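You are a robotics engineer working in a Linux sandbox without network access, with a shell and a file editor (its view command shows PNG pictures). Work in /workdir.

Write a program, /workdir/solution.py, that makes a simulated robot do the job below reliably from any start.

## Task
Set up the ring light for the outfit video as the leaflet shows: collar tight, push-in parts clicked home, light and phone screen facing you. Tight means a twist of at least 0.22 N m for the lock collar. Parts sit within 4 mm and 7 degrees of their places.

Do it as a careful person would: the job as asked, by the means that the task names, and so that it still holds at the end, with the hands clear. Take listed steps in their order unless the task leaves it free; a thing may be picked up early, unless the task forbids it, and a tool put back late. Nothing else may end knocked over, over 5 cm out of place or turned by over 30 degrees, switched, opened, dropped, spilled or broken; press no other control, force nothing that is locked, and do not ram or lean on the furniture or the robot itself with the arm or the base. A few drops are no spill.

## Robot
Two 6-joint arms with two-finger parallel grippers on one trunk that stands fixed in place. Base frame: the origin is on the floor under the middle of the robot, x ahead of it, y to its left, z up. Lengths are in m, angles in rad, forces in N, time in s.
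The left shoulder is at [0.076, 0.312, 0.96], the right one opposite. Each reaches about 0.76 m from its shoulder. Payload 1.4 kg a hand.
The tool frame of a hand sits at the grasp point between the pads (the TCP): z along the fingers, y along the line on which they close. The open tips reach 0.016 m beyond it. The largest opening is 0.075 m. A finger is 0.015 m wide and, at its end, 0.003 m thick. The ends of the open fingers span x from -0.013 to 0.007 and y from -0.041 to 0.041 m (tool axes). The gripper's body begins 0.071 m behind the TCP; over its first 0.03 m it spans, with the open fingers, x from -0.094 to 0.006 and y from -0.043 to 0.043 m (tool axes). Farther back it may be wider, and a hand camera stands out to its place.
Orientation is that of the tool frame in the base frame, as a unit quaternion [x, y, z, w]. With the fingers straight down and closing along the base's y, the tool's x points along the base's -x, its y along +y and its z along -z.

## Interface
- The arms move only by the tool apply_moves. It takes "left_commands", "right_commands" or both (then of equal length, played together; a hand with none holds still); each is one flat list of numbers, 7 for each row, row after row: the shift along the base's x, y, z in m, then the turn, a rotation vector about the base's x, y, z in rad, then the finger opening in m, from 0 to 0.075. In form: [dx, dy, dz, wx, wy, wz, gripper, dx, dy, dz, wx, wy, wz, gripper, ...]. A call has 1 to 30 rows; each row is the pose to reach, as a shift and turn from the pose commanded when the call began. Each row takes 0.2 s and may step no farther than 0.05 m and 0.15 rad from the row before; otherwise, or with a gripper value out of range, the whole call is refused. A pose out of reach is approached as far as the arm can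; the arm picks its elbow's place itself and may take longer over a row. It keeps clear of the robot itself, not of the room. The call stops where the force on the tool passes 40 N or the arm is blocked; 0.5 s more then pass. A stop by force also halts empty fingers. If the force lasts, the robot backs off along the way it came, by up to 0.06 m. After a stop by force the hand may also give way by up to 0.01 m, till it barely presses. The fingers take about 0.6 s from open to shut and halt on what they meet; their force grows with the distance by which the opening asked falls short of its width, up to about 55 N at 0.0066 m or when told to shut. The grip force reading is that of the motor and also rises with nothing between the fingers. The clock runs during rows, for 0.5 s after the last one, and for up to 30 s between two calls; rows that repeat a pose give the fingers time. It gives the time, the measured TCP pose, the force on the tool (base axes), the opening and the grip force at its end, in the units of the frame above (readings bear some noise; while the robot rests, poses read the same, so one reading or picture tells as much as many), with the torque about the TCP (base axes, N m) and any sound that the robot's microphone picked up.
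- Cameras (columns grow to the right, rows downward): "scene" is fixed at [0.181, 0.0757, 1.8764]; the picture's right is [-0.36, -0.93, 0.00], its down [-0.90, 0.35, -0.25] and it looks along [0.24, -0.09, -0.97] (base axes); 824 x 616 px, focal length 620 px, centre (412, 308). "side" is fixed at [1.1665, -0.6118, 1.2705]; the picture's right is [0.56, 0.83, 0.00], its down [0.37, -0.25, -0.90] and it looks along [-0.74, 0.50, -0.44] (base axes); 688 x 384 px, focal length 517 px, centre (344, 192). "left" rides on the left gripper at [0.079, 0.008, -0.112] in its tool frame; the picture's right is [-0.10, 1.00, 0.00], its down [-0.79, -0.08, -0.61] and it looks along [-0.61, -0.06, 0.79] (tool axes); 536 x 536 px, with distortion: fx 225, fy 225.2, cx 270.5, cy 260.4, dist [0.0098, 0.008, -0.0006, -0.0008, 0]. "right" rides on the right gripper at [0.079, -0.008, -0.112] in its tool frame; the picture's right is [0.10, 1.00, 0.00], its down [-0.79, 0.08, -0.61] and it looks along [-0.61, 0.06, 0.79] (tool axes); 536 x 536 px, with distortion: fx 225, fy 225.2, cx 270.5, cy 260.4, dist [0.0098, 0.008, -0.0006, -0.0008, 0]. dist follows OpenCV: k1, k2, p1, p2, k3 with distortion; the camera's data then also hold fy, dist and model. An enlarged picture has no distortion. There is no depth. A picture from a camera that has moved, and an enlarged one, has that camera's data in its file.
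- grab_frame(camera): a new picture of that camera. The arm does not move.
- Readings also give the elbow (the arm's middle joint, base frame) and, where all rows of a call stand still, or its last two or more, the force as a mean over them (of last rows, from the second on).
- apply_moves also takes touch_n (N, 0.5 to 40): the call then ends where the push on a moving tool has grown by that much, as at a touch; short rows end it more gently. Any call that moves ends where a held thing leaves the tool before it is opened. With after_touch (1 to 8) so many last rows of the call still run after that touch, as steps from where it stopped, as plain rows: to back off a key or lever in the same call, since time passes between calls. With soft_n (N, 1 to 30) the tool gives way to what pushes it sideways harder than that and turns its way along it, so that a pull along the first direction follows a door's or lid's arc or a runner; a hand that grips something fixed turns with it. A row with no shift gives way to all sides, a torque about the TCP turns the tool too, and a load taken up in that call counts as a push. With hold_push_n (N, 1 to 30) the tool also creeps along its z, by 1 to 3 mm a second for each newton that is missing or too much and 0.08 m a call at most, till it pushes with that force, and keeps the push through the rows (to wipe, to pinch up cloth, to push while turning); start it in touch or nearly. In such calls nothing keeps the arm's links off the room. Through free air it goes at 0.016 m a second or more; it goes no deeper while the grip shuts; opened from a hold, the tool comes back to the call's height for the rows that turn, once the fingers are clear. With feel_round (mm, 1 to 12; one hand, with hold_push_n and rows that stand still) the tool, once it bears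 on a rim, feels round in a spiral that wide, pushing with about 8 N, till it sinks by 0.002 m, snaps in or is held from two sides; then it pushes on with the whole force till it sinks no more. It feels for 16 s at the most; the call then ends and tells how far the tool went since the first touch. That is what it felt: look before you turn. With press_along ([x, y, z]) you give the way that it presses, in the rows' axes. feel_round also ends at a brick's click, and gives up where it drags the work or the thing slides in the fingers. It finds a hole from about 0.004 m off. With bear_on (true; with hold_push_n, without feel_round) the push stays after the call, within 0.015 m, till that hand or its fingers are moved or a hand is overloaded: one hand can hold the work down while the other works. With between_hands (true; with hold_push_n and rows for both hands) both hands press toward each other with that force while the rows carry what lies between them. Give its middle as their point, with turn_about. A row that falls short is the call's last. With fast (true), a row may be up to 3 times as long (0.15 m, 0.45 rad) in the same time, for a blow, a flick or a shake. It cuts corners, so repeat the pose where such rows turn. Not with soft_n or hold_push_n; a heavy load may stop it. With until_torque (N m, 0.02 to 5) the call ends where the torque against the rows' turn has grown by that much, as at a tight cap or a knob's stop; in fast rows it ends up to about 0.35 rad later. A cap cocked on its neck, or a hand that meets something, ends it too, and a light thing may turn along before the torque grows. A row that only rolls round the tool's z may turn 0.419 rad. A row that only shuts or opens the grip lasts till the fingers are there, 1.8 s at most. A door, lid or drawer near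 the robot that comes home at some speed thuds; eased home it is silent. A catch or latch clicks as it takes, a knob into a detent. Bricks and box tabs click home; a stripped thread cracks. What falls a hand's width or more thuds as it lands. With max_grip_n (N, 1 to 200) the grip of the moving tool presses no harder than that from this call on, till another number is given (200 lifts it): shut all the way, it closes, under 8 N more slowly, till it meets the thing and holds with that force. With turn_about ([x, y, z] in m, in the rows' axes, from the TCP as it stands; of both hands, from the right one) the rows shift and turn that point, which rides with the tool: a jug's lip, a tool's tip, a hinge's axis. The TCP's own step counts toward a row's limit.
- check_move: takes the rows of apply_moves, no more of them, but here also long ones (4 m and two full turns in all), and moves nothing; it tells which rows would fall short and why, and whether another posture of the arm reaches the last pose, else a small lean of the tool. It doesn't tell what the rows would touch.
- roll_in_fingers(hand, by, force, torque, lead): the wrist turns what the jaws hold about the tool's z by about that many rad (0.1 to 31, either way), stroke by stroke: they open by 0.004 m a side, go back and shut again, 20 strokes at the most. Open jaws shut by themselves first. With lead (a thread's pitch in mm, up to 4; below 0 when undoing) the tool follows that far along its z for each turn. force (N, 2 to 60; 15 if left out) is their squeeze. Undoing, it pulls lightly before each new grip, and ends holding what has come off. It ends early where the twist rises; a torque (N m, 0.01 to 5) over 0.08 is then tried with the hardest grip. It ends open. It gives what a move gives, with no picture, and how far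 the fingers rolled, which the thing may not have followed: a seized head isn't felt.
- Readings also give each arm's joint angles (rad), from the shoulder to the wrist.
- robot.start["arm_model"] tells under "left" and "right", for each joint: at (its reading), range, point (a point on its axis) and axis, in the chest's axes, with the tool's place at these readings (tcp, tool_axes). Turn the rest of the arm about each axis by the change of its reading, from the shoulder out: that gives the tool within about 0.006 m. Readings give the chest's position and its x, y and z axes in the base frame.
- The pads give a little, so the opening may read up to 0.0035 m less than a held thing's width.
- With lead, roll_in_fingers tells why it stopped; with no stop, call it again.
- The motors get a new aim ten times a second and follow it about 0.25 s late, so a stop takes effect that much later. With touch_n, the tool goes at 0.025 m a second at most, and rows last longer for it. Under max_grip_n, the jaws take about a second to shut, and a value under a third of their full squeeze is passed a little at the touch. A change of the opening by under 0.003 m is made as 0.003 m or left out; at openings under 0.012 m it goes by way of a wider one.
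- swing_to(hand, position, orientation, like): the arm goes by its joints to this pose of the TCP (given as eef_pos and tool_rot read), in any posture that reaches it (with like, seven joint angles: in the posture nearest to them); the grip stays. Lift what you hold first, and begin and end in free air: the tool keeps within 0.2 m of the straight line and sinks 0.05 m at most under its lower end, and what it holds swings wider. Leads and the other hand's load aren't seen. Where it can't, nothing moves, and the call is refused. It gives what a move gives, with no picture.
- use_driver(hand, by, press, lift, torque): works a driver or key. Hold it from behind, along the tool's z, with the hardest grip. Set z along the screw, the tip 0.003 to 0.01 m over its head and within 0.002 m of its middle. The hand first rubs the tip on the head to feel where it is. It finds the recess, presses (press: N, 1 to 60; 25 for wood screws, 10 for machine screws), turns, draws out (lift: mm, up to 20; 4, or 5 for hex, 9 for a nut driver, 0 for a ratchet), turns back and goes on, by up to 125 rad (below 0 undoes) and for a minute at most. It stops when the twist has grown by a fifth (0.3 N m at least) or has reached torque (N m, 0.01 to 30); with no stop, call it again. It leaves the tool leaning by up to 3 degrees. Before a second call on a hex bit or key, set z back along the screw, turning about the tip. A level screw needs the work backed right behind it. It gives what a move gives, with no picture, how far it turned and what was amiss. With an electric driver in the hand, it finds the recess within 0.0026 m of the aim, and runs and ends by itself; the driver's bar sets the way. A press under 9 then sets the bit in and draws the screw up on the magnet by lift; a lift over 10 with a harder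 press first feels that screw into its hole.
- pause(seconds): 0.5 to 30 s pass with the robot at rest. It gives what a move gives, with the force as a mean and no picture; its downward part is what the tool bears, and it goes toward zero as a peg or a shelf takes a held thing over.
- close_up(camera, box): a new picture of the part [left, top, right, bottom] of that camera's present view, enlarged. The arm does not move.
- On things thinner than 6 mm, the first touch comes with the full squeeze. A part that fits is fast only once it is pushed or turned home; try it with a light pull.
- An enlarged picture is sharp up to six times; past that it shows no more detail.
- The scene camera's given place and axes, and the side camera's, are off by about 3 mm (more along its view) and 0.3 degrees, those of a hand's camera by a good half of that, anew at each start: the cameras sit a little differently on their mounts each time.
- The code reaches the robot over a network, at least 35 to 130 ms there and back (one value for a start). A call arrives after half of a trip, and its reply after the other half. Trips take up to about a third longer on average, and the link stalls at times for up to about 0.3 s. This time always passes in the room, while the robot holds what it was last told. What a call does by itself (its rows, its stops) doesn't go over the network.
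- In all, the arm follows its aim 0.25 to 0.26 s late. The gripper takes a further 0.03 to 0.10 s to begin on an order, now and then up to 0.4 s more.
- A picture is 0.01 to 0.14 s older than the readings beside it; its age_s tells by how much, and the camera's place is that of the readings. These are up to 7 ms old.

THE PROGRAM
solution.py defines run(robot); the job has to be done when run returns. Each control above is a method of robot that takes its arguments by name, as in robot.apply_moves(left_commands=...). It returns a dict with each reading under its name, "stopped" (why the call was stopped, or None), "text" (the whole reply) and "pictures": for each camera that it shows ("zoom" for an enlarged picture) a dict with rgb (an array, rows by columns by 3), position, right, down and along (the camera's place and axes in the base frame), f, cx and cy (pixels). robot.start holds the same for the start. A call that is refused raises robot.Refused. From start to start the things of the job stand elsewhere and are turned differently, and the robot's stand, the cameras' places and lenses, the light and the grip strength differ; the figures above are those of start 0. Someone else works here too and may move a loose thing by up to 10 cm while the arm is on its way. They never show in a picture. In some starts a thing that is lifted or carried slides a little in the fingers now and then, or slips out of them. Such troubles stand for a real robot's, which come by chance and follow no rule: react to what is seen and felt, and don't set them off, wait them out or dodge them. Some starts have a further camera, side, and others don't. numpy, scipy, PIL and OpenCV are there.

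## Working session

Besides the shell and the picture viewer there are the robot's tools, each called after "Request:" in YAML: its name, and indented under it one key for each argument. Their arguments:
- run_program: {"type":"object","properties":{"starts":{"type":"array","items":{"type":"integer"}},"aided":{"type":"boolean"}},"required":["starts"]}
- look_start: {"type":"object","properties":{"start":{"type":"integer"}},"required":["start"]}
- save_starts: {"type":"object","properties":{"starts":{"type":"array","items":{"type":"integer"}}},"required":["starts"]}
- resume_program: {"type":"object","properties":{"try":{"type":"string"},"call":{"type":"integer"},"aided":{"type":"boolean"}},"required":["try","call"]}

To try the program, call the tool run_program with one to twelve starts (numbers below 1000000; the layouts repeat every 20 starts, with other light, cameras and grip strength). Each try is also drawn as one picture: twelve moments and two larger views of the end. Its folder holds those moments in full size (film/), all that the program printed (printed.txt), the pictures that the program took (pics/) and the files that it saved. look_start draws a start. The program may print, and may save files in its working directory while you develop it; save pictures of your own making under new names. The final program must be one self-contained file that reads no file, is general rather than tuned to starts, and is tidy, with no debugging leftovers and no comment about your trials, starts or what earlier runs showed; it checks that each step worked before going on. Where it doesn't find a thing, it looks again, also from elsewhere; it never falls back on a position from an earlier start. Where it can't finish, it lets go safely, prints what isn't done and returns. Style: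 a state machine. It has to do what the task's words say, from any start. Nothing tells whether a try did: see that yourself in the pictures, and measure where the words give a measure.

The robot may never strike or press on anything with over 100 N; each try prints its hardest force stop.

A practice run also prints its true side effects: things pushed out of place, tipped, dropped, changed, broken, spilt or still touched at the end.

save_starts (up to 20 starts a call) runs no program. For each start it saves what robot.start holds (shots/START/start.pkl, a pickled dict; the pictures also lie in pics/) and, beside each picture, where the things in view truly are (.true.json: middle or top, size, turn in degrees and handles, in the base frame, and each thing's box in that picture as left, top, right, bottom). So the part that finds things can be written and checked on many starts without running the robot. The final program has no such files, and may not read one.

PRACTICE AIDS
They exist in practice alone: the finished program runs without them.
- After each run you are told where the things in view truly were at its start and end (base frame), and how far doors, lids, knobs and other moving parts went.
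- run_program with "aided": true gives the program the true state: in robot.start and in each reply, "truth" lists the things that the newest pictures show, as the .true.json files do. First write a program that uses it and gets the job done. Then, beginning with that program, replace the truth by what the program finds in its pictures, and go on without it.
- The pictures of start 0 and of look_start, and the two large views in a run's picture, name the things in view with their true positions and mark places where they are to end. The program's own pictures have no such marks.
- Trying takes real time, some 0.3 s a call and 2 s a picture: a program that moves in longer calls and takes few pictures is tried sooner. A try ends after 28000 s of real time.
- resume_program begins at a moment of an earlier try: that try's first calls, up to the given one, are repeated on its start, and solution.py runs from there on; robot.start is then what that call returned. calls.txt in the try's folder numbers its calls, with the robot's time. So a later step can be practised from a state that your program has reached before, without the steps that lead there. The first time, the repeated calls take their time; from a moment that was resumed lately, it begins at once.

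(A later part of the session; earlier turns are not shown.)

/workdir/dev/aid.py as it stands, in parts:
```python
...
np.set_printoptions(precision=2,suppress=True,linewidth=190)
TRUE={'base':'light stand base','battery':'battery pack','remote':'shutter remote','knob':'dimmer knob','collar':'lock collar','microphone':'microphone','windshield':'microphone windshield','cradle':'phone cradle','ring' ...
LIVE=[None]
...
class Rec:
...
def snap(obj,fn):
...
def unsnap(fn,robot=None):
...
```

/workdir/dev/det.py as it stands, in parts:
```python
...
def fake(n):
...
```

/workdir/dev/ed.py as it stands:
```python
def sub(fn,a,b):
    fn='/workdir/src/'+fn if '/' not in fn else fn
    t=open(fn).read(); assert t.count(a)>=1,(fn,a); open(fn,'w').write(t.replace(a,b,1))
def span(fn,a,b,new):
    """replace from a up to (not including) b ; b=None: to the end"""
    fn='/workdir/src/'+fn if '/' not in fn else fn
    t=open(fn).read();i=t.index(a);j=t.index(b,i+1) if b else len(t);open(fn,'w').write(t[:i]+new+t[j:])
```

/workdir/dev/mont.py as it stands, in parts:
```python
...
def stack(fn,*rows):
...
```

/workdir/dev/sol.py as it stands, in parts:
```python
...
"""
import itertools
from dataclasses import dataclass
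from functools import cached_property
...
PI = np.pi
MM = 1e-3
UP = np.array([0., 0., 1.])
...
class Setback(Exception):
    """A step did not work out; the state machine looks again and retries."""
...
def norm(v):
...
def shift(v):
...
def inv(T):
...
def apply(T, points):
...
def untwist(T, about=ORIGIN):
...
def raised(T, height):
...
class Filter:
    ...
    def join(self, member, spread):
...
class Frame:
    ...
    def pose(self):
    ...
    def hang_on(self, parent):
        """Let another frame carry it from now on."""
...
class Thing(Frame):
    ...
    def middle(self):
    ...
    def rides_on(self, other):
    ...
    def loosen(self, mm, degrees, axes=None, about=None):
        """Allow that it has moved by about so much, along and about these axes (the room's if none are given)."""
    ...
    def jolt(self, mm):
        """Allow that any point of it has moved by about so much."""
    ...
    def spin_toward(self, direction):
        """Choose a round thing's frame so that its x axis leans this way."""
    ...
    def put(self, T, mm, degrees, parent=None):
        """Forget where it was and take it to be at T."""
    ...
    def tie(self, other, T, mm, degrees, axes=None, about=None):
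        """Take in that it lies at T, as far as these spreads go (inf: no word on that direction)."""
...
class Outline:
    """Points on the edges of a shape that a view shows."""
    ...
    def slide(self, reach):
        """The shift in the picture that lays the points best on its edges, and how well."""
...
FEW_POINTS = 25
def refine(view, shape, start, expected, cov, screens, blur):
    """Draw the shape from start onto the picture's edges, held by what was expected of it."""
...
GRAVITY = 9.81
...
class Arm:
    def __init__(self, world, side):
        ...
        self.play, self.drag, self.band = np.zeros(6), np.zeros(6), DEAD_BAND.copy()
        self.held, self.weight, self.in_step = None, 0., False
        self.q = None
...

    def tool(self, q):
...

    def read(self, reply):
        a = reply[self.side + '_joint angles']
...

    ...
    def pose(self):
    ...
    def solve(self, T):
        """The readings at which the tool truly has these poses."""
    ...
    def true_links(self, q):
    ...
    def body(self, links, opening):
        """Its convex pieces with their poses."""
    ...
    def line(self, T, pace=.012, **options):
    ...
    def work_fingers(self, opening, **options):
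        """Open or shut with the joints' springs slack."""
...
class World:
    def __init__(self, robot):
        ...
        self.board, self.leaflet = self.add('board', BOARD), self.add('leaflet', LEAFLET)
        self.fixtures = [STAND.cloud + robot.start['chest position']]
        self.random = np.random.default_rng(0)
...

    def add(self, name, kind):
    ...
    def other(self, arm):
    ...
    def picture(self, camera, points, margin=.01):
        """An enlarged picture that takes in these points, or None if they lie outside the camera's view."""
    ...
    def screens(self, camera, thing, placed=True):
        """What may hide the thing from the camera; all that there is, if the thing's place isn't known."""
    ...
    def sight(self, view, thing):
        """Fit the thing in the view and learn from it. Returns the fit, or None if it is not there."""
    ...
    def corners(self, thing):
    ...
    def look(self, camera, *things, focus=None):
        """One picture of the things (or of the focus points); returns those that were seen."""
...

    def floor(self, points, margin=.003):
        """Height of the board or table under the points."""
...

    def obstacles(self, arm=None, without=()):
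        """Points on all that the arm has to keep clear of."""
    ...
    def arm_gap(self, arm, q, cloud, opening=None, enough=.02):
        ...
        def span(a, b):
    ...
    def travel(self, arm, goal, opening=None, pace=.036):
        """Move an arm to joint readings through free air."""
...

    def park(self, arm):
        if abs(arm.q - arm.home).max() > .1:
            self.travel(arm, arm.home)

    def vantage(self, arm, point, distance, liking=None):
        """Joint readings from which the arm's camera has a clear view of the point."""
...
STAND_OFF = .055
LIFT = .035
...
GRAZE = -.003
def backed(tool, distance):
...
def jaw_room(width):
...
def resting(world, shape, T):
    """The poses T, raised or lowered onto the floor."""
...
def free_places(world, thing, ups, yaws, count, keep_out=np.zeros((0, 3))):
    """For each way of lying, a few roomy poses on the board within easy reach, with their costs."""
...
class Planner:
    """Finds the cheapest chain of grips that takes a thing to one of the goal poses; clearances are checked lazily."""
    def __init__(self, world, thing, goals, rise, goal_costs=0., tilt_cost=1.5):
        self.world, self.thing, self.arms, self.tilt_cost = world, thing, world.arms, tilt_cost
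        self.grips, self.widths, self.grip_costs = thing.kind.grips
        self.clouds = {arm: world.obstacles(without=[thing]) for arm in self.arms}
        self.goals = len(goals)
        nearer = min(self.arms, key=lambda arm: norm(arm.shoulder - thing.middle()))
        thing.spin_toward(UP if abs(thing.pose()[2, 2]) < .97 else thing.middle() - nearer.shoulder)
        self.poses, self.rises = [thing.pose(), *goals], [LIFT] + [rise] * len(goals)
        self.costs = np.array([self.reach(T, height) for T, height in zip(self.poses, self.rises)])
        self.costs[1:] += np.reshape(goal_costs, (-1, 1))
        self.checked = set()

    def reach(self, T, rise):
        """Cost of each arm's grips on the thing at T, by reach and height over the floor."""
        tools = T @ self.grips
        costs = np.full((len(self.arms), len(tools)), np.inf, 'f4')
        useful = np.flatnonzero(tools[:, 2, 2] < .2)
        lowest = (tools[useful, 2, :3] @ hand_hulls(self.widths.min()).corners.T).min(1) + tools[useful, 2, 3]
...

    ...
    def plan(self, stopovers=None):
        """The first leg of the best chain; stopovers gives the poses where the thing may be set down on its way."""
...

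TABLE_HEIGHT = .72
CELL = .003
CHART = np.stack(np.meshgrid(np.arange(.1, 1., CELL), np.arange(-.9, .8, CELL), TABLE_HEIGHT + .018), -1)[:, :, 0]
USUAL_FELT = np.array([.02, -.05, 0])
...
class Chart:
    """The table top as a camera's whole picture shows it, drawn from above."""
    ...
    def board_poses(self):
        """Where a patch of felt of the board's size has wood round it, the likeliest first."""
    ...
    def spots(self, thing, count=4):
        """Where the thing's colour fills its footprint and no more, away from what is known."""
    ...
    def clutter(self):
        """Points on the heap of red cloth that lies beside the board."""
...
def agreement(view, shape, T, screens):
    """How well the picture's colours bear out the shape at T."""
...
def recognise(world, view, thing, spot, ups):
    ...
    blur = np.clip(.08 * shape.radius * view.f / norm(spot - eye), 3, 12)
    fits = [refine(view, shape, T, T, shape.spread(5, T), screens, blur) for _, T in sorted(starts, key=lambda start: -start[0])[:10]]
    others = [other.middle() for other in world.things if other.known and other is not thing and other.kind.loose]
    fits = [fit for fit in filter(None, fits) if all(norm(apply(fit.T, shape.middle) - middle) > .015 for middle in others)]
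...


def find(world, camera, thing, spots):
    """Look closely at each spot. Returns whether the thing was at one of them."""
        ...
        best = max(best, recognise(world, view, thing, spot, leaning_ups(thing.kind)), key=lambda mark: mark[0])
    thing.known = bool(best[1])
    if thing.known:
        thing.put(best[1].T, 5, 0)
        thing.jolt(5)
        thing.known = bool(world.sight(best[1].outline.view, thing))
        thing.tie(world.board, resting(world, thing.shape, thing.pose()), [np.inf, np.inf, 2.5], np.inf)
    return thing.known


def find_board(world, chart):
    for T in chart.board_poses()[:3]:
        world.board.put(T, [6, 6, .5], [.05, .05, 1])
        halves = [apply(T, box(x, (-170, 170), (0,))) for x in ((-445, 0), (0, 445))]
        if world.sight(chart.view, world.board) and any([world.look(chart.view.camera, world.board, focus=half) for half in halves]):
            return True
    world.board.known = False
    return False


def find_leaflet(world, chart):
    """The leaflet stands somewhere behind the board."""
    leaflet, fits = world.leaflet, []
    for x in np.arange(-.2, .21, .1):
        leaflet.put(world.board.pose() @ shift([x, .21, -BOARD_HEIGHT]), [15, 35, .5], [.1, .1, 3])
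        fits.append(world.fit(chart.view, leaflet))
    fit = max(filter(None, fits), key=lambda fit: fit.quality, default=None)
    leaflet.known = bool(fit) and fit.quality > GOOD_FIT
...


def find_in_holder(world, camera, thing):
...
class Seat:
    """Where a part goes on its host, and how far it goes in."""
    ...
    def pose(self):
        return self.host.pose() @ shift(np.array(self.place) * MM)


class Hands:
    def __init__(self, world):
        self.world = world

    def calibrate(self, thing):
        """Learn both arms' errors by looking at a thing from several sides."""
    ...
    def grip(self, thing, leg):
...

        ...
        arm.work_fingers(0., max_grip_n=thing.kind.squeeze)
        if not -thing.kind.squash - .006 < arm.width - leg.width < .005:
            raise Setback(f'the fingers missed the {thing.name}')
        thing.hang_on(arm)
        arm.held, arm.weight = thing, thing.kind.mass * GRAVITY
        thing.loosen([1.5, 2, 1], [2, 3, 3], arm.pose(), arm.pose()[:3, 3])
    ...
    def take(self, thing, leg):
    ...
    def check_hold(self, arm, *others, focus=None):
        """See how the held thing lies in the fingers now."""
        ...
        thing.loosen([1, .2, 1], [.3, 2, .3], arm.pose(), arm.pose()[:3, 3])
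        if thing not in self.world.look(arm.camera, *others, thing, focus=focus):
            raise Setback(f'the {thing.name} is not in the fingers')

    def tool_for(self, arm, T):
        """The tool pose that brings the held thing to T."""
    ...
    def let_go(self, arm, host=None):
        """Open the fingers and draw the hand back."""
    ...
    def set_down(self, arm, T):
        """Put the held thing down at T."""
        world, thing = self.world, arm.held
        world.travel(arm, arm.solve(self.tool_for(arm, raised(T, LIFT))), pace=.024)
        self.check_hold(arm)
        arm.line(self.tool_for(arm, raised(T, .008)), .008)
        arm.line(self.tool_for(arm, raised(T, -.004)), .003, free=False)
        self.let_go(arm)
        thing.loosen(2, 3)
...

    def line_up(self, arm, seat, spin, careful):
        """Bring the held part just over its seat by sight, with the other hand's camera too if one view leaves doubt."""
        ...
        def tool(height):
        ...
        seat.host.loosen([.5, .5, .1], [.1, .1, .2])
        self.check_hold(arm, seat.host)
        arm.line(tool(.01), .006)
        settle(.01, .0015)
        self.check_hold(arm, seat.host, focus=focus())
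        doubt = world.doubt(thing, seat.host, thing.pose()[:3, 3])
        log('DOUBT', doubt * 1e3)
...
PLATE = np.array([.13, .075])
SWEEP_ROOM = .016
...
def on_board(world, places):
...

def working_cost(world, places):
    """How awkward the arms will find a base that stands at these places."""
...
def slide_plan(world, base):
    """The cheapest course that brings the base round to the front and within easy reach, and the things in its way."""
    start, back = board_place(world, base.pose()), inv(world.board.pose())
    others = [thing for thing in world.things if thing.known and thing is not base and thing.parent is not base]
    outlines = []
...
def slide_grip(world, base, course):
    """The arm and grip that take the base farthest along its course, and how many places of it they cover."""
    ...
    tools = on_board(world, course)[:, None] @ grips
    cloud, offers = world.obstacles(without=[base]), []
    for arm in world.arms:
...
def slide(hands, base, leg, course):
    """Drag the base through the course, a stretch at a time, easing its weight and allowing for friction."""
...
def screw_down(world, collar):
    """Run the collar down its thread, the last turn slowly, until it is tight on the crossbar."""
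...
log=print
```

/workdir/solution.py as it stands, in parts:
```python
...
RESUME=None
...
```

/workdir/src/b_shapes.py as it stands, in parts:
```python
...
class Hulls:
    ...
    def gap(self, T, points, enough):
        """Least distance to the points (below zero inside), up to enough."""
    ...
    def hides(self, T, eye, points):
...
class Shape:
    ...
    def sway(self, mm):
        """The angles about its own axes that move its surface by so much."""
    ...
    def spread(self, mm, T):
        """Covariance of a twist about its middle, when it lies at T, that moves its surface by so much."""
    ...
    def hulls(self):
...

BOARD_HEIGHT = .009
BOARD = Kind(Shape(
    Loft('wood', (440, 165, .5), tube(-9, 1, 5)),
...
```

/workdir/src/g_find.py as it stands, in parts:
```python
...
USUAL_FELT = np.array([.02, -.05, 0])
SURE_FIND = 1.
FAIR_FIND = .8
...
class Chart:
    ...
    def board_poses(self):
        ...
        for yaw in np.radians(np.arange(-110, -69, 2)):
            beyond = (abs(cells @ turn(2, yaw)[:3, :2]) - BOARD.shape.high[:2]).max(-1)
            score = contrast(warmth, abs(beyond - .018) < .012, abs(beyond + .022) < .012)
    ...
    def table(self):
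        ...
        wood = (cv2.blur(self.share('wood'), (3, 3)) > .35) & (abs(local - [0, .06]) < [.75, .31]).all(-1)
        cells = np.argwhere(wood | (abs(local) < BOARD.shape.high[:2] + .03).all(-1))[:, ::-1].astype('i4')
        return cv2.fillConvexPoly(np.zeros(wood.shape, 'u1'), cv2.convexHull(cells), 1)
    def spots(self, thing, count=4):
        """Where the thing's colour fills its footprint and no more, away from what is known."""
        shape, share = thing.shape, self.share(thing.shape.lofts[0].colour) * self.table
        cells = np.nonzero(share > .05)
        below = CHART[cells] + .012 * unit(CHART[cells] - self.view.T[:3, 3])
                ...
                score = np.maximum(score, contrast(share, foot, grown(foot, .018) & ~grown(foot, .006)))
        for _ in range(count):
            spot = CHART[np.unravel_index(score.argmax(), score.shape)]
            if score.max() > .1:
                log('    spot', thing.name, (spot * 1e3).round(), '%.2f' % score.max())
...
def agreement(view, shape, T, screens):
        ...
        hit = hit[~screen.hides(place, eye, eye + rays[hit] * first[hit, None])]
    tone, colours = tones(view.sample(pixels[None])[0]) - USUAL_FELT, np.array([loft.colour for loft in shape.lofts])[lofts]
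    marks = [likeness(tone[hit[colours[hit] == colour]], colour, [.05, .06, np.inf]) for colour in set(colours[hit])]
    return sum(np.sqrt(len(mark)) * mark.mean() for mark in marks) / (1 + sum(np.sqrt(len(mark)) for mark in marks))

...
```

View /workdir/v/a.jpg

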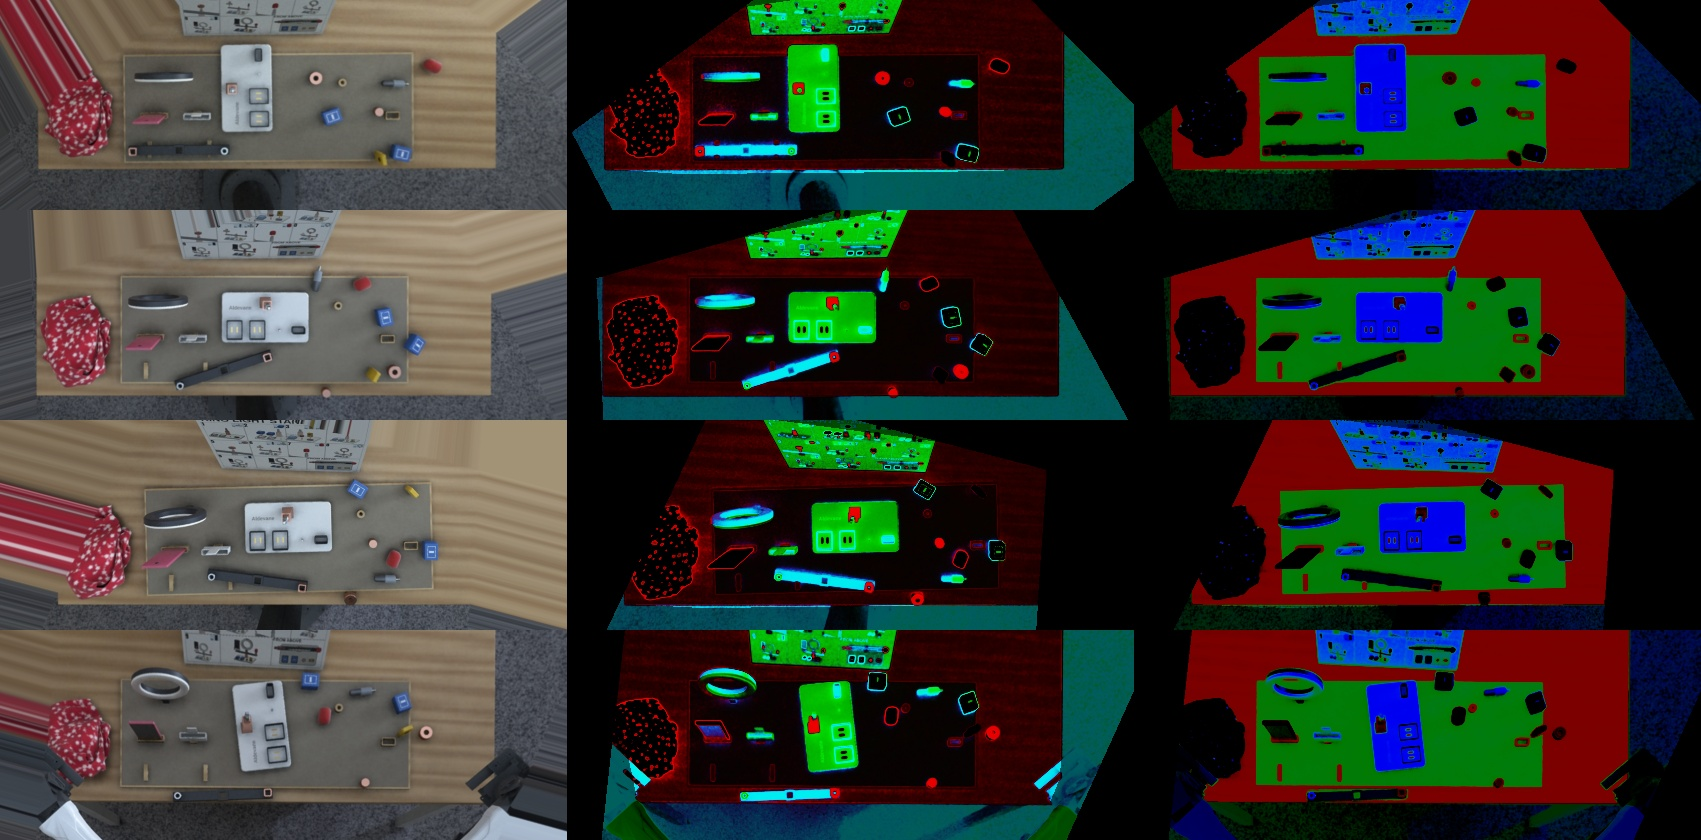

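```bash
cd /workdir/dev; python - <<'E'
from ed import *
f='g_find.py'
sub(f,"self.share(thing.shape.lofts[0].colour) * self.table","self.share(thing.shape.lofts[0].colour)")
sub(f,"BOARD.shape.high[:2] + .03)","BOARD.shape.high[:2])")
sub(f,"cells = np.nonzero(share > .05)","cells = np.nonzero(share * self.table > .05)")
sub(f,'''        for _ in range(count):
            spot = CHART[np.unravel_index(score.argmax(), score.shape)]
            if score.max() > .1:''','''        score *= self.table
        least = max(.12, .55 * score.max())
        for _ in range(count):
            spot = CHART[np.unravel_index(score.argmax(), score.shape)]
            if score.max() > least:''')
sub(f,'''    tone, colours = tones(view.sample(pixels[None])[0]) - USUAL_FELT, np.array([loft.colour for loft in shape.lofts])[lofts]
    marks = [likeness(tone[hit[colours[hit] == colour]], colour, [.05, .06, np.inf]) for colour in set(colours[hit])]
''','''    rgb, colours = view.sample(pixels[None])[0, hit], np.array([loft.colour for loft in shape.lofts])[lofts[hit]]
    marks = [np.maximum(likeness(tones(rgb) - USUAL_FELT, colour, [.05, .06, np.inf]), .7 * (rgb.max(1) > GLARE))[colours == colour]
             for colour in set(colours)]
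''')
sub(f,"SURE_FIND =","GLARE = 265\nSURE_FIND =")
E
python build.py; export OMP_NUM_THREADS=1; (python t13.py $(seq 20 29) > /tmp/a.txt 2>&1 & python t13.py -b $(seq 30 39) > /tmp/b.txt 2>&1; wait); cat /tmp/a.txt /tmp/b.txt | sed 's/ring.*crad:[0-9\/]*//'
```

```text
20  base:72/82  cros:65/84 batt:70/75 seco:71/74 remo:65/75 coll:54/84 knob:65/69(e[1,3,10]) wind:60/78 micr:54/87 cpu16
21  base:73/92  cros:66/85 batt:MISS seco:MISS remo:68/79(y-180) coll:61/91 knob:69/92 wind:76/78 micr:55/83 cpu17
22  base:70/90  cros:61/89 batt:69/81 seco:69/87 remo:66/80 coll:61/63[4x] knob:MISS wind:71/80 micr:50/83 cpu21
23  base:69/85  cros:64/86(e[-3,-1,-6]) batt:67/78 seco:65/68 remo:64/77 coll:54/82[2x] knob:72/84 wind:68/79 micr:64/87 cpu17
24  base:72/86  cros:50/84(t20:2) batt:71/78 seco:69/72 remo:67/87 coll:64/82 knob:75/63 wind:70/80 micr:65/88 cpu17
25  base:72/83  cros:67/82 batt:74/83 seco:72/83 remo:64/68 coll:62/67(t9:0) knob:66/74 wind:71/78 micr:66/81 cpu17
26  base:70/85  cros:64/84(e[3,3,-5]) batt:60/81(t13:0) seco:71/85 remo:64/73 coll:54/70[2x](t11:0) knob:60/69 wind:69/78(t77:90) micr:56/87 cpu19
27  base:74/89  cros:69/88 batt:72/83 seco:71/83 remo:72/74 coll:60/89 knob:69/75 wind:74/80 micr:59/80 cpu16
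28  base:69/88  cros:68/83(e[1,0,-6])(t179:0) batt:69/81 seco:72/77(e[-3,5,1]) remo:59/89 coll:52/81[3x](t12:0) knob:66/71 wind:71/77 micr:62/88 cpu18
29  base:73/90  cros:56/88(e[-3,-1,-5])(t9:0) batt:69/80 seco:70/79 remo:65/72 coll:55/88(t15:0) knob:66/86 wind:62/80 micr:52/85 cpu17
30  base:76/75  cros:70/75 batt:77/76 seco:70/62 remo:66/85 coll:58/72 knob:69/70 wind:65/74 micr:68/80 cpu15
31  base:70/87  cros:66/84 batt:67/76 seco:68/75 remo:64/74 coll:56/89 knob:70/90 wind:62/79 micr:62/84 cpu16
32  base:70/83  cros:56/85(t15:0) batt:70/76 seco:72/77 remo:64/74 coll:50/76[2x](t17:0) knob:61/78 wind:60/80 micr:55/82 cpu19
33  base:72/91  cros:59/90(t15:0) batt:70/81 seco:73/84 remo:64/82 coll:64/89[2x] knob:68/89 wind:67/79 micr:64/85 cpu19
34  base:73/91  cros:67/90(e[2,0,-5]) batt:69/79 seco:72/79 remo:66/86 coll:62/89 knob:71/90 wind:69/80 micr:60/74 cpu16
35  base:73/90  cros:64/89 batt:74/84 seco:71/82(e[0,5,2]) remo:70/85 coll:71/68[2x] knob:71/84 wind:77/78 micr:69/89 cpu16
36  base:74/93  cros:67/92(e[-3,3,3]) batt:70/83 seco:72/82 remo:65/88 coll:61/88(e[1,7,0]) knob:65/88 wind:64/80(e[1,7,4])(t69:89) micr:59/87 cpu16
37  base:73/90  cros:69/89(e[3,0,-6]) batt:64/79(t11:0) seco:71/80(e[-3,-3,2]) remo:66/77 coll:73/57[2x] knob:77/72 wind:69/81 micr:65/84 cpu16
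38  base:70/91  cros:63/89 batt:68/81 seco:69/82 remo:66/73 coll:60/89 knob:64/74 wind:69/80 micr:57/88 cpu17
39  base:72/90  cros:71/88 batt:69/79(e[-4,-3,1]) seco:74/76 remo:67/71(e[-5,-2,0]) coll:64/69[2x](e[-6,-2,1]) knob:70/78 wind:71/79 micr:61/86 cpu17
```

```bash
cd /workdir/dev
cat > ../src/k_job.py <<'E'
# ---------------------------------------------------------------------------------------------------------------------
# The job, as a state machine: each state does its piece of work and returns the next state

QUARTERS = np.arange(8) * PI / 4
MOST_SETBACKS = 8
MOST_STATES = 250
MOST_PRESSES = 2
PARTS = {'base': BASE, 'ring light': RING, 'phone': PHONE, 'cradle': CRADLE, 'crossbar': CROSSBAR, 'battery': BATTERY,
         'second battery': BATTERY, 'remote': REMOTE, 'collar': COLLAR, 'knob': KNOB, 'windshield': WINDSHIELD,
         'microphone': MICROPHONE}


class Assembly:
    def __init__(self, robot):
        self.world = world = World(robot)
        self.hands = Hands(world)
        self.parts = parts = {name: world.add(name, kind) for name, kind in PARTS.items()}
        self.base = base = parts['base']
        self.seats = {
            parts['battery']: Seat(base, (*BAYS[0][:2], 17), .008),
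            parts['second battery']: Seat(base, (*BAYS[1][:2], 17), .008),
            parts['remote']: Seat(base, (*DOCK[:2], 16), .0146, False),
            parts['knob']: Seat(base, (*PIN[:2], 16), .011),
            parts['crossbar']: Seat(base, (*POST[:2], 74.5), .0545, False),
            parts['collar']: Seat(base, (*POST[:2], 96), .033, False),
            parts['cradle']: Seat(parts['crossbar'], (-SOCKET, 0, 12), .014),
            parts['microphone']: Seat(parts['crossbar'], (SOCKET, 0, 12), .014),
            parts['windshield']: Seat(parts['microphone'], (0, 0, 46), .032),
            parts['ring light']: Seat(base, (*POST[:2], 111.5), .0175),
            parts['phone']: Seat(parts['cradle'], (0, 0, 17.6), .0228)}
        self.done, self.doubts = set(), []
        self.stowed = self.calibrated = self.base_placed = self.clicked = False
        self.leg, self.setbacks, self.presses = None, 0, 0

    @property
    def part(self):
        """The next part in the leaflet's order."""
        return next((part for part in self.seats if part not in self.done), None)

    @property
    def seat(self):
        return self.seats[self.part]

    def run(self):
        state, trouble = self.survey, 'it takes too many steps'
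        for _ in range(MOST_STATES):
            try:
                state = state()
            except (Setback, self.world.robot.Refused) as setback:
                state, trouble = self.recover, setback
                self.setbacks += 1
                print(f'Setback: {trouble}.')
            if state is None or self.setbacks > MOST_SETBACKS:
                break
        if state:
            self.give_up(trouble)

    def survey(self):
        """With the arms out of the way, find all that isn't where it was last seen."""
        world = self.world
        if not self.stowed:
            self.stowed = True
            world.stow()
        for arm in world.arms:
            world.park(arm)
        if not world.board.known:
            find_room(world)
        for part in self.parts.values():
            if part.known and not part.parent and world.misses(part, 3):
                part.known = False
        if not self.base.known:
            self.base_placed = False
        seek(world, world.scene, self.parts.values())
        if self.base.known and not self.calibrated:
            self.hands.calibrate(self.base)
            self.calibrated = True
        return self.choose if all(part.known for part in self.parts.values()) else self.search

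    def search(self):
        """Look for what is missing with the hands' cameras, from one spot over the table after another."""
        world = self.world
        for spot in SEARCH_SPOTS:
            point = apply(world.board.pose(), np.array(spot))
            arm = world.visit(point, .3, lambda ways, _: 4 * ways[:, 2])
            if arm and not seek(world, arm.camera, self.parts.values()):
                return self.survey
        raise Setback('no camera finds the ' + ', '.join(name for name, part in self.parts.items() if not part.known))

    def choose(self):
        world = self.world
        if any(arm.held for arm in world.arms):
            return self.carry_on
        if something_moved(world, [part for part in self.parts.values() if not part.parent]):
            return self.survey
        if not self.base_placed:
            return self.place_base
        return self.fetch if self.part else self.review

    def place_base(self):
        """One step toward having the base face front within easy reach: clear its way, or slide it."""
        world, base = self.world, self.base
        course, in_the_way = slide_plan(world, base)
        if norm(course[0, :2] - course[-1, :2]) < .02 and abs(course[0, 2]) < .06 and not in_the_way:
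            self.base_placed = True
        elif in_the_way:
            self.set_aside(in_the_way[0], swept_points(world, course))
        else:
            leg, count = slide_grip(world, base, course)
            slide(self.hands, base, leg, course[:count])
            for thing in world.things:
                if thing.known and not thing.parent and thing not in (base, world.leaflet):
                    thing.loosen([4, 4, 0], [0, 0, .4])
            world.park(leg.arm)
            look_at_board(world, world.scene)
            return self.survey
        return self.choose

    def set_aside(self, thing, keep_out):
        world = self.world
        examine(world, thing)
        lying = max(thing.kind.rests, key=lambda up: thing.pose()[2, :3] @ up)
        places, costs = free_places(world, thing, [lying], QUARTERS, 4, keep_out)
        leg = Planner(world, thing, places, LIFT, costs).plan(self.stopovers(thing))
        self.hands.take(thing, leg)
        self.hands.set_down(leg.arm, places[leg.goal] if leg.stopover is None else leg.stopover)

    def stopovers(self, thing):
        return lambda: free_places(self.world, thing, thing.kind.rests, QUARTERS, 3)

    def planner(self):
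        return Planner(self.world, self.part, self.seat.pose() @ self.part.kind.symmetries, self.seat.depth + .03)

    def fetch(self):
        part = self.part
        if part.kind.loose:
            examine(self.world, part)
        self.leg = self.planner().plan(self.stopovers(part))
        self.hands.take(part, self.leg)
        return self.insert if self.leg.stopover is None else self.relay

    def relay(self):
        """Set the part down where a better grip can be had."""
        self.hands.set_down(self.leg.arm, self.leg.stopover)
        return self.choose

    def carry_on(self):
        """A part is still in hand after a setback: try its seat again, or else put it down."""
        thing = next(arm.held for arm in self.world.arms if arm.held)
        if thing is self.part and self.base_placed and (self.setbacks % 2 or not thing.kind.loose):
            planner = self.planner()
            if planner.search(0, 100):
                self.leg = planner.plan()
                return self.insert
        self.hands.put_away(thing)
        return self.choose

    def insert(self):
        part, seat, arm = self.part, self.seat, self.leg.arm
        self.clicked, self.presses = self.hands.insert(arm, seat, part.kind.symmetries[self.leg.goal]), 0
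        self.hands.let_go(arm, seat.host)
        return self.inspect

    def inspect(self):
        """See whether the part sits in its seat, and whether it is home."""
        world, part, seat = self.world, self.part, self.seat
        seen = part in world.look(self.leg.arm.camera, seat.host, part) or self.hands.second_look(part, seat.host)
        aside, height, tilt = seat.offsets(part)
        log('SEATED', part.name, seen, self.clicked, (inv(seat.host.pose()) @ part.pose())[:3, 3] * 1e3, 'tilt %.1f' % np.degrees(tilt))
        if not seen or not self.clicked and (aside > .004 or height > seat.depth or tilt > .2):
            part.hang_on(None)
            part.known = seen
            raise Setback(f'the {part.name} is not in its seat')
        if part.kind is COLLAR:
            return self.screw
        if not self.clicked and (seat.clicks or height > .0025):
            if self.presses < MOST_PRESSES:
                return self.press
            self.doubts.append(f'the {part.name} did not click')
        return self.tick_off

    def press(self):
        self.presses += 1
        self.clicked, self.leg = self.hands.press(self.part, self.seat)
        log('PRESSED', self.clicked)
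        return self.inspect

    def screw(self):
        screw_down(self.world, self.part)
        return self.tick_off

    def tick_off(self):
        self.done.add(self.part)
        self.setbacks = 0
        return self.choose

    def recover(self):
        """Get both hands clear of the work, keeping hold of what they still have, and look again."""
        for arm in self.world.arms:
            self.hands.get_clear(arm)
        return self.survey

    def review(self):
        """With the hands clear, make sure that nothing has come off and that the stand faces front."""
        world = self.world
        for arm in world.arms:
            world.park(arm)
        chart = Chart(world, world.scene)
        for part in self.seats:
            if world.misses(part, 1) and not self.hands.second_look(part, part.parent):
                if not find(world, world.scene, part, chart.spots(part)) or part.parent:
                    self.doubts.append(f'the {part.name} is not to be seen')
                    part.known = True
                else:
                    self.done.discard(part)
                    raise Setback(f'the {part.name} has come off')
        for arm in world.arms:
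            world.park(arm)
        print('The stand is set up' + (', but ' + ' and '.join(self.doubts) if self.doubts else '') + '.')

    def give_up(self, trouble):
        """Put down what is held, draw the hands back and tell what is left."""
        for arm in self.world.arms:
            for step in (self.hands.get_clear, lambda arm: arm.held and self.hands.put_away(arm.held), self.world.park):
                with contextlib.suppress(Setback, self.world.robot.Refused):
                    step(arm)
        print(f'Stopped, as {trouble}. Not done:', ', '.join(part.name for part in self.seats if part not in self.done))


def run(robot):
    Assembly(robot).run()
E
python - <<'E'
from ed import *
sub('a_math.py',"import itertools\n","import contextlib\nimport itertools\n")
f='k_job.py'
sub(f,'''        return self.fetch if self.part else self.review
''','''        if not self.part:
            return self.review
        return self.inspect if self.part.parent else self.fetch
''')
sub(f,"seen = part in world.look(self.leg.arm.camera, seat.host, part) or self.hands.second_look(part, seat.host)",
"arm = self.leg.arm\n        seen = not arm.parked() and part in world.look(arm.camera, seat.host, part) or self.hands.second_look(part, seat.host)")
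f='g_find.py'
sub(f,"TABLE_HEIGHT = .72\n","")
sub('b_shapes.py',"BOARD_HEIGHT = .009\n","TABLE_HEIGHT = .72\nBOARD_HEIGHT = .009\n")
sub(f,"GLARE = 265\n","SEARCH_SPOTS = ((.3, 0, 0), (.22, .18, 0), (.46, 0, 0), (.25, -.14, 0), (0, -.05, 0), (-.28, -.1, 0), (-.25, .1, 0))\nGLARE = 265\n")
sub(f,'''    fits = [refine(view, shape, T, T, shape.spread(5, T), screens, blur) for _, T in sorted(starts, key=lambda start: -start[0])[:10]]
''','''    starts = [T for _, T in sorted(starts, key=lambda start: -start[0])[:10]] + [thing.pose()] * thing.known
    fits = [refine(view, shape, T, T, shape.spread(5, T), screens, blur) for T in starts]
''')
span(f,"    thing.known = bool(best[1])\n","def find_leaflet(",'''    thing.known = bool(best[1])
    if thing.known:
        thing.put(best[1].T, 5, 0)
        thing.jolt(5)
        thing.known = bool(world.sight(best[1].outline.view, thing))
        rest = resting(world, thing.shape, thing.pose())
        if abs(rest - thing.pose()).max() < .012:
            thing.tie(world.board, rest, [np.inf, np.inf, 2.5], np.inf)
    return thing.known


def look_at_board(world, camera):
    halves = [apply(world.board.pose(), box(x, (-170, 170), (0,))) for x in ((-445, 0), (0, 445))]
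    return any([world.look(camera, world.board, focus=half) for half in halves])


def find_board(world, chart):
    for T in chart.board_poses()[:3]:
        world.board.put(T, [6, 6, .5], [.05, .05, 1])
        if world.sight(chart.view, world.board) and look_at_board(world, chart.view.camera):
            return True
    world.board.known = False
    return False


''')
open('/workdir/src/'+f,'a').write('''

def find_room(world):
    """Find the board and what stands round it, with a hand's camera if the scene camera doesn't show it."""
    for arm in (None, *world.arms):
        if arm:
            world.visit(arm.shoulder * [0, .5, 0] + [.5, 0, TABLE_HEIGHT], .4, lambda ways, _: 4 * ways[:, 2])
        chart = Chart(world, arm.camera if arm else world.scene)
        if find_board(world, chart):
            find_leaflet(world, chart)
            world.fixtures.append(chart.clutter())
            return
    raise Setback('no camera finds the board')


def seek(world, camera, things):
    """Look with one camera for those of the things that aren't known. Returns those that stay missing."""
    missing = [thing for thing in things if not thing.known]
    chart = Chart(world, camera) if missing else None
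    if missing and not world.leaflet.known:
        find_leaflet(world, chart)
    return [thing for thing in missing if not (thing.kind in HOLDERS and find_in_holder(world, camera, thing)
                                               or find(world, camera, thing, chart.spots(thing)))]


def something_moved(world, things):
    """Whether any of the things has gone from its place; its colour in one picture tells which to look at closely."""
    view = world.picture(world.scene, np.concatenate([world.corners(thing) for thing in things]))
    for thing in things:
        if view and agreement(view, thing.shape, thing.pose(), world.screens(world.scene, thing)) < .55 and world.misses(thing, 2):
            thing.known = False
    return not all(thing.known for thing in things)


def examine(world, thing):
    """Make sure from near by how a part lies. The remote is viewed from where its button should be."""
    for _ in range(2):
        T = thing.pose()

        def liking(ways, _):
            if thing.kind is REMOTE:
                return -4 * np.minimum(ways @ T[:3, 1], .7)
            return 3 * (ways[:, 2] + .75) ** 2 + (thing.kind is WINDSHIELD) * -1.5 * np.minimum(ways @ T[:3, 2], .5)

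        arm = world.visit(thing.middle(), .16 + thing.shape.radius / 2, liking)
        if arm and not find(world, arm.camera, thing, [thing.middle()]):
            raise Setback(f'the {thing.name} is not where it was')
        if thing.kind is not REMOTE or thing.pose()[:3, 1] @ T[:3, 1] > 0:
            break
''')
f='e_scene.py'
sub(f,"        self.fixtures = [","        self.board.local = shift((TABLE_HEIGHT + BOARD_HEIGHT) * UP)\n        self.fixtures = [")
sub(f,"    def floor(self",'''    def misses(self, thing, mm):
        """Whether the scene camera has a clear view of the thing's place and doesn't find it within about so far."""
        thing.loosen([mm, mm, 0], [0, 0, 0] if thing.parent else [0, 0, np.degrees(thing.shape.sway(mm)).min()])
        view = self.picture(self.scene, self.corners(thing), .015)
        outline = view and Outline(view, thing.shape, thing.pose(), self.screens(self.scene, thing))
        return bool(view) and outline.count > max(2 * FEW_POINTS, .6 * outline.unscreened) and not self.sight(view, thing)

    def floor(self''')
sub(f,'''    def park(self, arm):
        if abs(arm.q - arm.home).max() > .1:
            self.travel(arm, arm.home)
''','''    def stow(self):
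        """Choose for each arm a resting posture that hides little of the table from the scene camera, and go there."""
        table = np.stack(np.meshgrid(np.arange(.27, .6, .03), np.arange(-.7, .6, .03), TABLE_HEIGHT), -1).reshape(-1, 3)
        for arm in self.arms:
            def hidden(q):
                pieces = arm.body(arm.true_links(q), OPEN)
                return np.any([hulls.hides(T, self.scene.pose()[:3, 3], table) for hulls, T in pieces], 0).sum()

            postures = [arm.home + [swing * arm.sign, -lean, lean, 0, 0, 0] for swing, lean in ((0, 0), (.2, .1), (.4, .2), (.6, .3))]
            arm.home = min(postures, key=hidden)
            self.park(arm)

    def park(self, arm):
        if not arm.parked():
            self.travel(arm, arm.home)

    def visit(self, point, distance, liking=None):
        """Bring the camera of the nearer arm, or else of the other, to where it sees the point. Returns that arm."""
        for arm in sorted(self.arms, key=lambda arm: norm(arm.shoulder - point)):
            self.park(self.other(arm))
            q = self.vantage(arm, point, distance, liking)
            if q is not None:
                self.travel(arm, q)
                return arm
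        return None
''')
sub('d_arm.py',"    def read(self, reply):","    def parked(self):\n        return abs(self.q - self.home).max() < .1\n\n    def read(self, reply):")
f='f_plan.py'
sub(f,'''        self.grips, self.widths, self.grip_costs = thing.kind.grips
''','''        self.grips, self.widths, self.grip_costs = thing.kind.grips
        holder = thing.parent if isinstance(thing.parent, Arm) else None
        if holder:
            self.arms, self.grips, self.widths, self.grip_costs = [holder], inv(thing.local)[None], np.r_[holder.width], np.zeros(1)
''')
sub(f,'''        thing.spin_toward(UP if abs(thing.pose()[2, 2]) < .97 else thing.middle() - nearer.shoulder)
''','''        if not holder:
            thing.spin_toward(UP if abs(thing.pose()[2, 2]) < .97 else thing.middle() - nearer.shoulder)
''')
sub(f,'''        self.checked = set()
''','''        self.checked = set()
        if holder:
            self.costs[0], self.checked = 0, {(0, 0)}
''')
sub(f,'''        self.goals = len(goals)
''','''        self.goals = len(goals)
        if not len(goals):
            raise Setback(f'there is no room for the {thing.name}')
''')
sub(f,"useful = np.flatnonzero(tools[:, 2, 2] < .2)","useful = np.flatnonzero(tools[:, 2, 2] < .25)")
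f='h_work.py'
sub(f,'''shift(np.array(self.place) * MM)
''','''shift(np.array(self.place) * MM)

    def offsets(self, part):
        """How far the part lies beside and above its place, and by what angle it is off."""
        T = inv(self.pose()) @ part.pose()
        angle = np.arccos(min(T[2, 2], 1)) if part.kind.round else min(norm(untwist(T @ spin)[3:]) for spin in part.kind.symmetries)
        return norm(T[:2, 3]), T[2, 3], angle
''')
sub(f,'''        if not -thing.kind.squash - .006 < arm.width - leg.width < .005:
''','''        if not -thing.kind.squash - .006 < arm.width - leg.width < .005:
            arm.work_fingers(jaw_room(max(leg.width, arm.width)))
''')
sub(f,"arm.held, arm.weight = thing, thing.kind.mass * GRAVITY","arm.held, arm.weight, arm.held_width = thing, thing.kind.mass * GRAVITY, arm.width")
sub('d_arm.py',"self.held, self.weight, self.in_step = None, 0., False","self.held, self.weight, self.held_width, self.in_step = None, 0., 0., False")
span(f,"        if thing not in self.world.look(arm.camera, *others, thing, focus=focus):","    def tool_for(",'''        seen = self.world.look(arm.camera, *others, thing, focus=focus)
        if thing not in seen and not self.find_in_hand(arm):
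            raise Setback(f'the {thing.name} is not in the fingers')
        if any(other not in seen for other in others) and not self.world.look(arm.camera, *others, others[0].parent or others[0]):
            raise Setback(f'the {others[0].name} is not where it was')

    def find_in_hand(self, arm):
        """Look for the held thing as if it had slid or swung a good way in the fingers."""
        if arm.width < arm.held_width / 2:
            return False
        arm.held.loosen([5, 1, 5], [3, 12, 3], arm.pose(), arm.pose()[:3, 3])
        return bool(self.world.look(arm.camera, arm.held))

    def second_look(self, thing, host):
        """Look at a part on its host from somewhere else. Returns whether it was seen."""
        thing.jolt(1.5)
        arm = self.world.visit(thing.middle(), .16 + thing.shape.radius / 2, lambda ways, _: 3 * (ways[:, 2] + .6) ** 2)
        return bool(arm) and thing in self.world.look(arm.camera, host, thing)

    def get_clear(self, arm):
        """After a setback: note what the hand has lost, and lift it or draw it back from the work."""
        world, thing = self.world, arm.held
        if thing and (thing.kind is BASE or arm.width < arm.held_width / 2):
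            thing.hang_on(None)
            arm.held, thing.known = None, thing.kind is BASE
        if not arm.held and arm.opening < arm.width + .008:
            arm.work_fingers(jaw_room(max(arm.width, .02)))
        if world.arm_gap(arm, arm.q, world.obstacles(arm), enough=.03) < .02:
            with contextlib.suppress(Setback):
                arm.line(raised(arm.pose(), .05) if arm.held else backed(arm.pose(), STAND_OFF), .01)
        if arm.held:
            self.find_in_hand(arm)

''')
sub(f,'''    def line_up(self''','''    def put_away(self, thing):
        """Put a held thing down wherever its present grip allows."""
        places, costs = free_places(self.world, thing, thing.kind.rests, np.arange(12) * PI / 6, 2)
        leg = Planner(self.world, thing, places, LIFT, costs).plan()
        self.set_down(leg.arm, places[leg.goal])

    def line_up(self''')
sub(f,'''        world.travel(arm, arm.solve(self.tool_for(arm, raised(T, LIFT))), pace=.024)
        self.check_hold(arm)
''','''        world.travel(arm, arm.solve(self.tool_for(arm, raised(T, LIFT))), pace=.024)
        thing.loosen([1, .2, 1], [.3, 2, .3], arm.pose(), arm.pose()[:3, 3])
        if not world.look(arm.camera, thing):
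            self.find_in_hand(arm)
''')
sub(f,'''        self.check_hold(arm, seat.host)
        arm.line(tool(.01), .006)
''','''        self.check_hold(arm, seat.host)
        if world.gap([(hand_hulls(arm.width), tool(-seat.depth))], world.obstacles(arm, [thing])) < GRAZE - .002:
            raise Setback(f'the hand has no room to seat the {thing.name}')
        arm.line(tool(.01), .006)
''')
f='i_slide.py'
sub(f,"def working_cost(",'''def swept_points(world, course):
    """Points over all the floor that the plate passes on its course."""
    x, y = np.meshgrid(np.linspace(-1, 1, 24), np.linspace(-1, 1, 16))
    plate = np.c_[np.c_[x.ravel(), y.ravel()] * (PLATE + SWEEP_ROOM), np.full(x.size, .012)]
    return apply(on_board(world, course[::-2]), plate).reshape(-1, 3)


def working_cost(''')
sub(f,"thing is not base and thing.parent is not base]","thing is not base and not thing.rides_on(base)]")
sub(f,"cloud, offers = world.obstacles(without=[base]), []","cloud, offers = world.obstacles(without=[thing for thing in world.things if thing is base or thing.rides_on(base)]), []")
sub('./aid.py',"'board':'beige felt board'}","'board':'beige felt board','light':'ring light'}")
E
cat > x9.py <<'E'
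def run(robot):
    if RESUME:
        A,name=unsnap(RESUME[0],Rec(robot,RESUME[1]));A.world.robot.moved=robot.start
        L=dict(A=A,name=name,w=A.world);exec(open('/workdir/dev/over.py').read(),globals(),L);name=L['name']
    else:
        A=Assembly(Rec(robot));name='survey'
    STOP=open('/workdir/dev/stop.txt').read().split()
    state=getattr(A,name);w=A.world;n=0;t0=time.time()
    while state and len(A.done)<int(STOP[0]):
        if state.__name__ not in('choose','tick_off'): snap((A,state.__name__),'r%04d_%s'%(w.robot.n,state.__name__));log('STATE',state.__name__,A.part.name if A.part else '','t',w.robot.moved.get('clock'),'wall %.0f'%(time.time()-t0))
        try: state=state()
        except Exception as e:
            if not isinstance(e,Setback): log(traceback.format_exc());print(traceback.format_exc()[-600:]);return
            log('SETBACK',e,'in',[f.name for f in traceback.extract_tb(e.__traceback__)][1:]);print('SETBACK #%d'%w.robot.n,e);n+=1;A.setbacks+=1;state=A.recover
            if n>int(STOP[1]): return
    snap((A,'choose'),'r%04d_end'%w.robot.n);log('END wall %.0f'%(time.time()-t0))
E
echo "99 3" > stop.txt; echo "" > over.py; python build.py x9; python -m pyflakes sol.py 2>&1 | head; OMP_NUM_THREADS=1 python - <<'E'
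from det import *
for n in range(20,40):
    w=fake(n);w.park=lambda a:None;w.stow();print(n,[(a.home[:3].round(2).tolist(),(a.tool(a.home)[:3,3]*1e3).round().tolist()) for a in w.arms])
E
```

```text
python3.13: No module named pyflakes
20 [([0.75, -0.25, 1.5], [238.0, 466.0, 1117.0]), ([-0.75, -0.25, 1.5], [238.0, -465.0, 1117.0])]
21 [([0.75, -0.25, 1.5], [238.0, 466.0, 1117.0]), ([-1.15, -0.45, 1.7], [139.0, -476.0, 1099.0])]
22 [([0.75, -0.25, 1.5], [238.0, 465.0, 1117.0]), ([-1.35, -0.55, 1.8], [97.0, -466.0, 1087.0])]
23 [([0.75, -0.25, 1.5], [238.0, 465.0, 1117.0]), ([-0.75, -0.25, 1.5], [238.0, -466.0, 1117.0])]
24 [([0.75, -0.25, 1.5], [238.0, 466.0, 1117.0]), ([-0.75, -0.25, 1.5], [238.0, -465.0, 1117.0])]
25 [([0.75, -0.25, 1.5], [238.0, 466.0, 1117.0]), ([-0.75, -0.25, 1.5], [238.0, -465.0, 1117.0])]
26 [([0.75, -0.25, 1.5], [238.0, 465.0, 1117.0]), ([-1.15, -0.45, 1.7], [139.0, -477.0, 1099.0])]
27 [([1.15, -0.45, 1.7], [139.0, 477.0, 1099.0]), ([-0.75, -0.25, 1.5], [238.0, -466.0, 1117.0])]
28 [([0.75, -0.25, 1.5], [238.0, 466.0, 1118.0]), ([-1.15, -0.45, 1.7], [139.0, -477.0, 1099.0])]
29 [([0.75, -0.25, 1.5], [238.0, 466.0, 1117.0]), ([-0.75, -0.25, 1.5], [238.0, -465.0, 1117.0])]
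30 [([0.75, -0.25, 1.5], [238.0, 466.0, 1117.0]), ([-0.75, -0.25, 1.5], [238.0, -465.0, 1117.0])]
31 [([1.15, -0.45, 1.7], [139.0, 477.0, 1099.0]), ([-0.95, -0.35, 1.6], [187.0, -477.0, 1109.0])]
32 [([0.75, -0.25, 1.5], [238.0, 466.0, 1117.0]), ([-0.75, -0.25, 1.5], [238.0, -465.0, 1117.0])]
33 [([0.75, -0.25, 1.5], [238.0, 466.0, 1117.0]), ([-0.75, -0.25, 1.5], [238.0, -466.0, 1117.0])]
34 [([0.95, -0.35, 1.6], [187.0, 477.0, 1110.0]), ([-0.75, -0.25, 1.5], [238.0, -466.0, 1117.0])]
35 [([0.75, -0.25, 1.5], [238.0, 466.0, 1117.0]), ([-0.75, -0.25, 1.5], [238.0, -465.0, 1117.0])]
36 [([0.75, -0.25, 1.5], [238.0, 466.0, 1117.0]), ([-0.75, -0.25, 1.5], [238.0, -466.0, 1117.0])]
37 [([0.75, -0.25, 1.5], [238.0, 466.0, 1118.0]), ([-0.75, -0.25, 1.5], [238.0, -466.0, 1118.0])]
38 [([0.95, -0.35, 1.6], [187.0, 477.0, 1110.0]), ([-0.75, -0.25, 1.5], [238.0, -466.0, 1117.0])]
39 [([1.15, -0.45, 1.7], [139.0, 476.0, 1099.0]), ([-1.35, -0.55, 1.8], [97.0, -466.0, 1087.0])]
```

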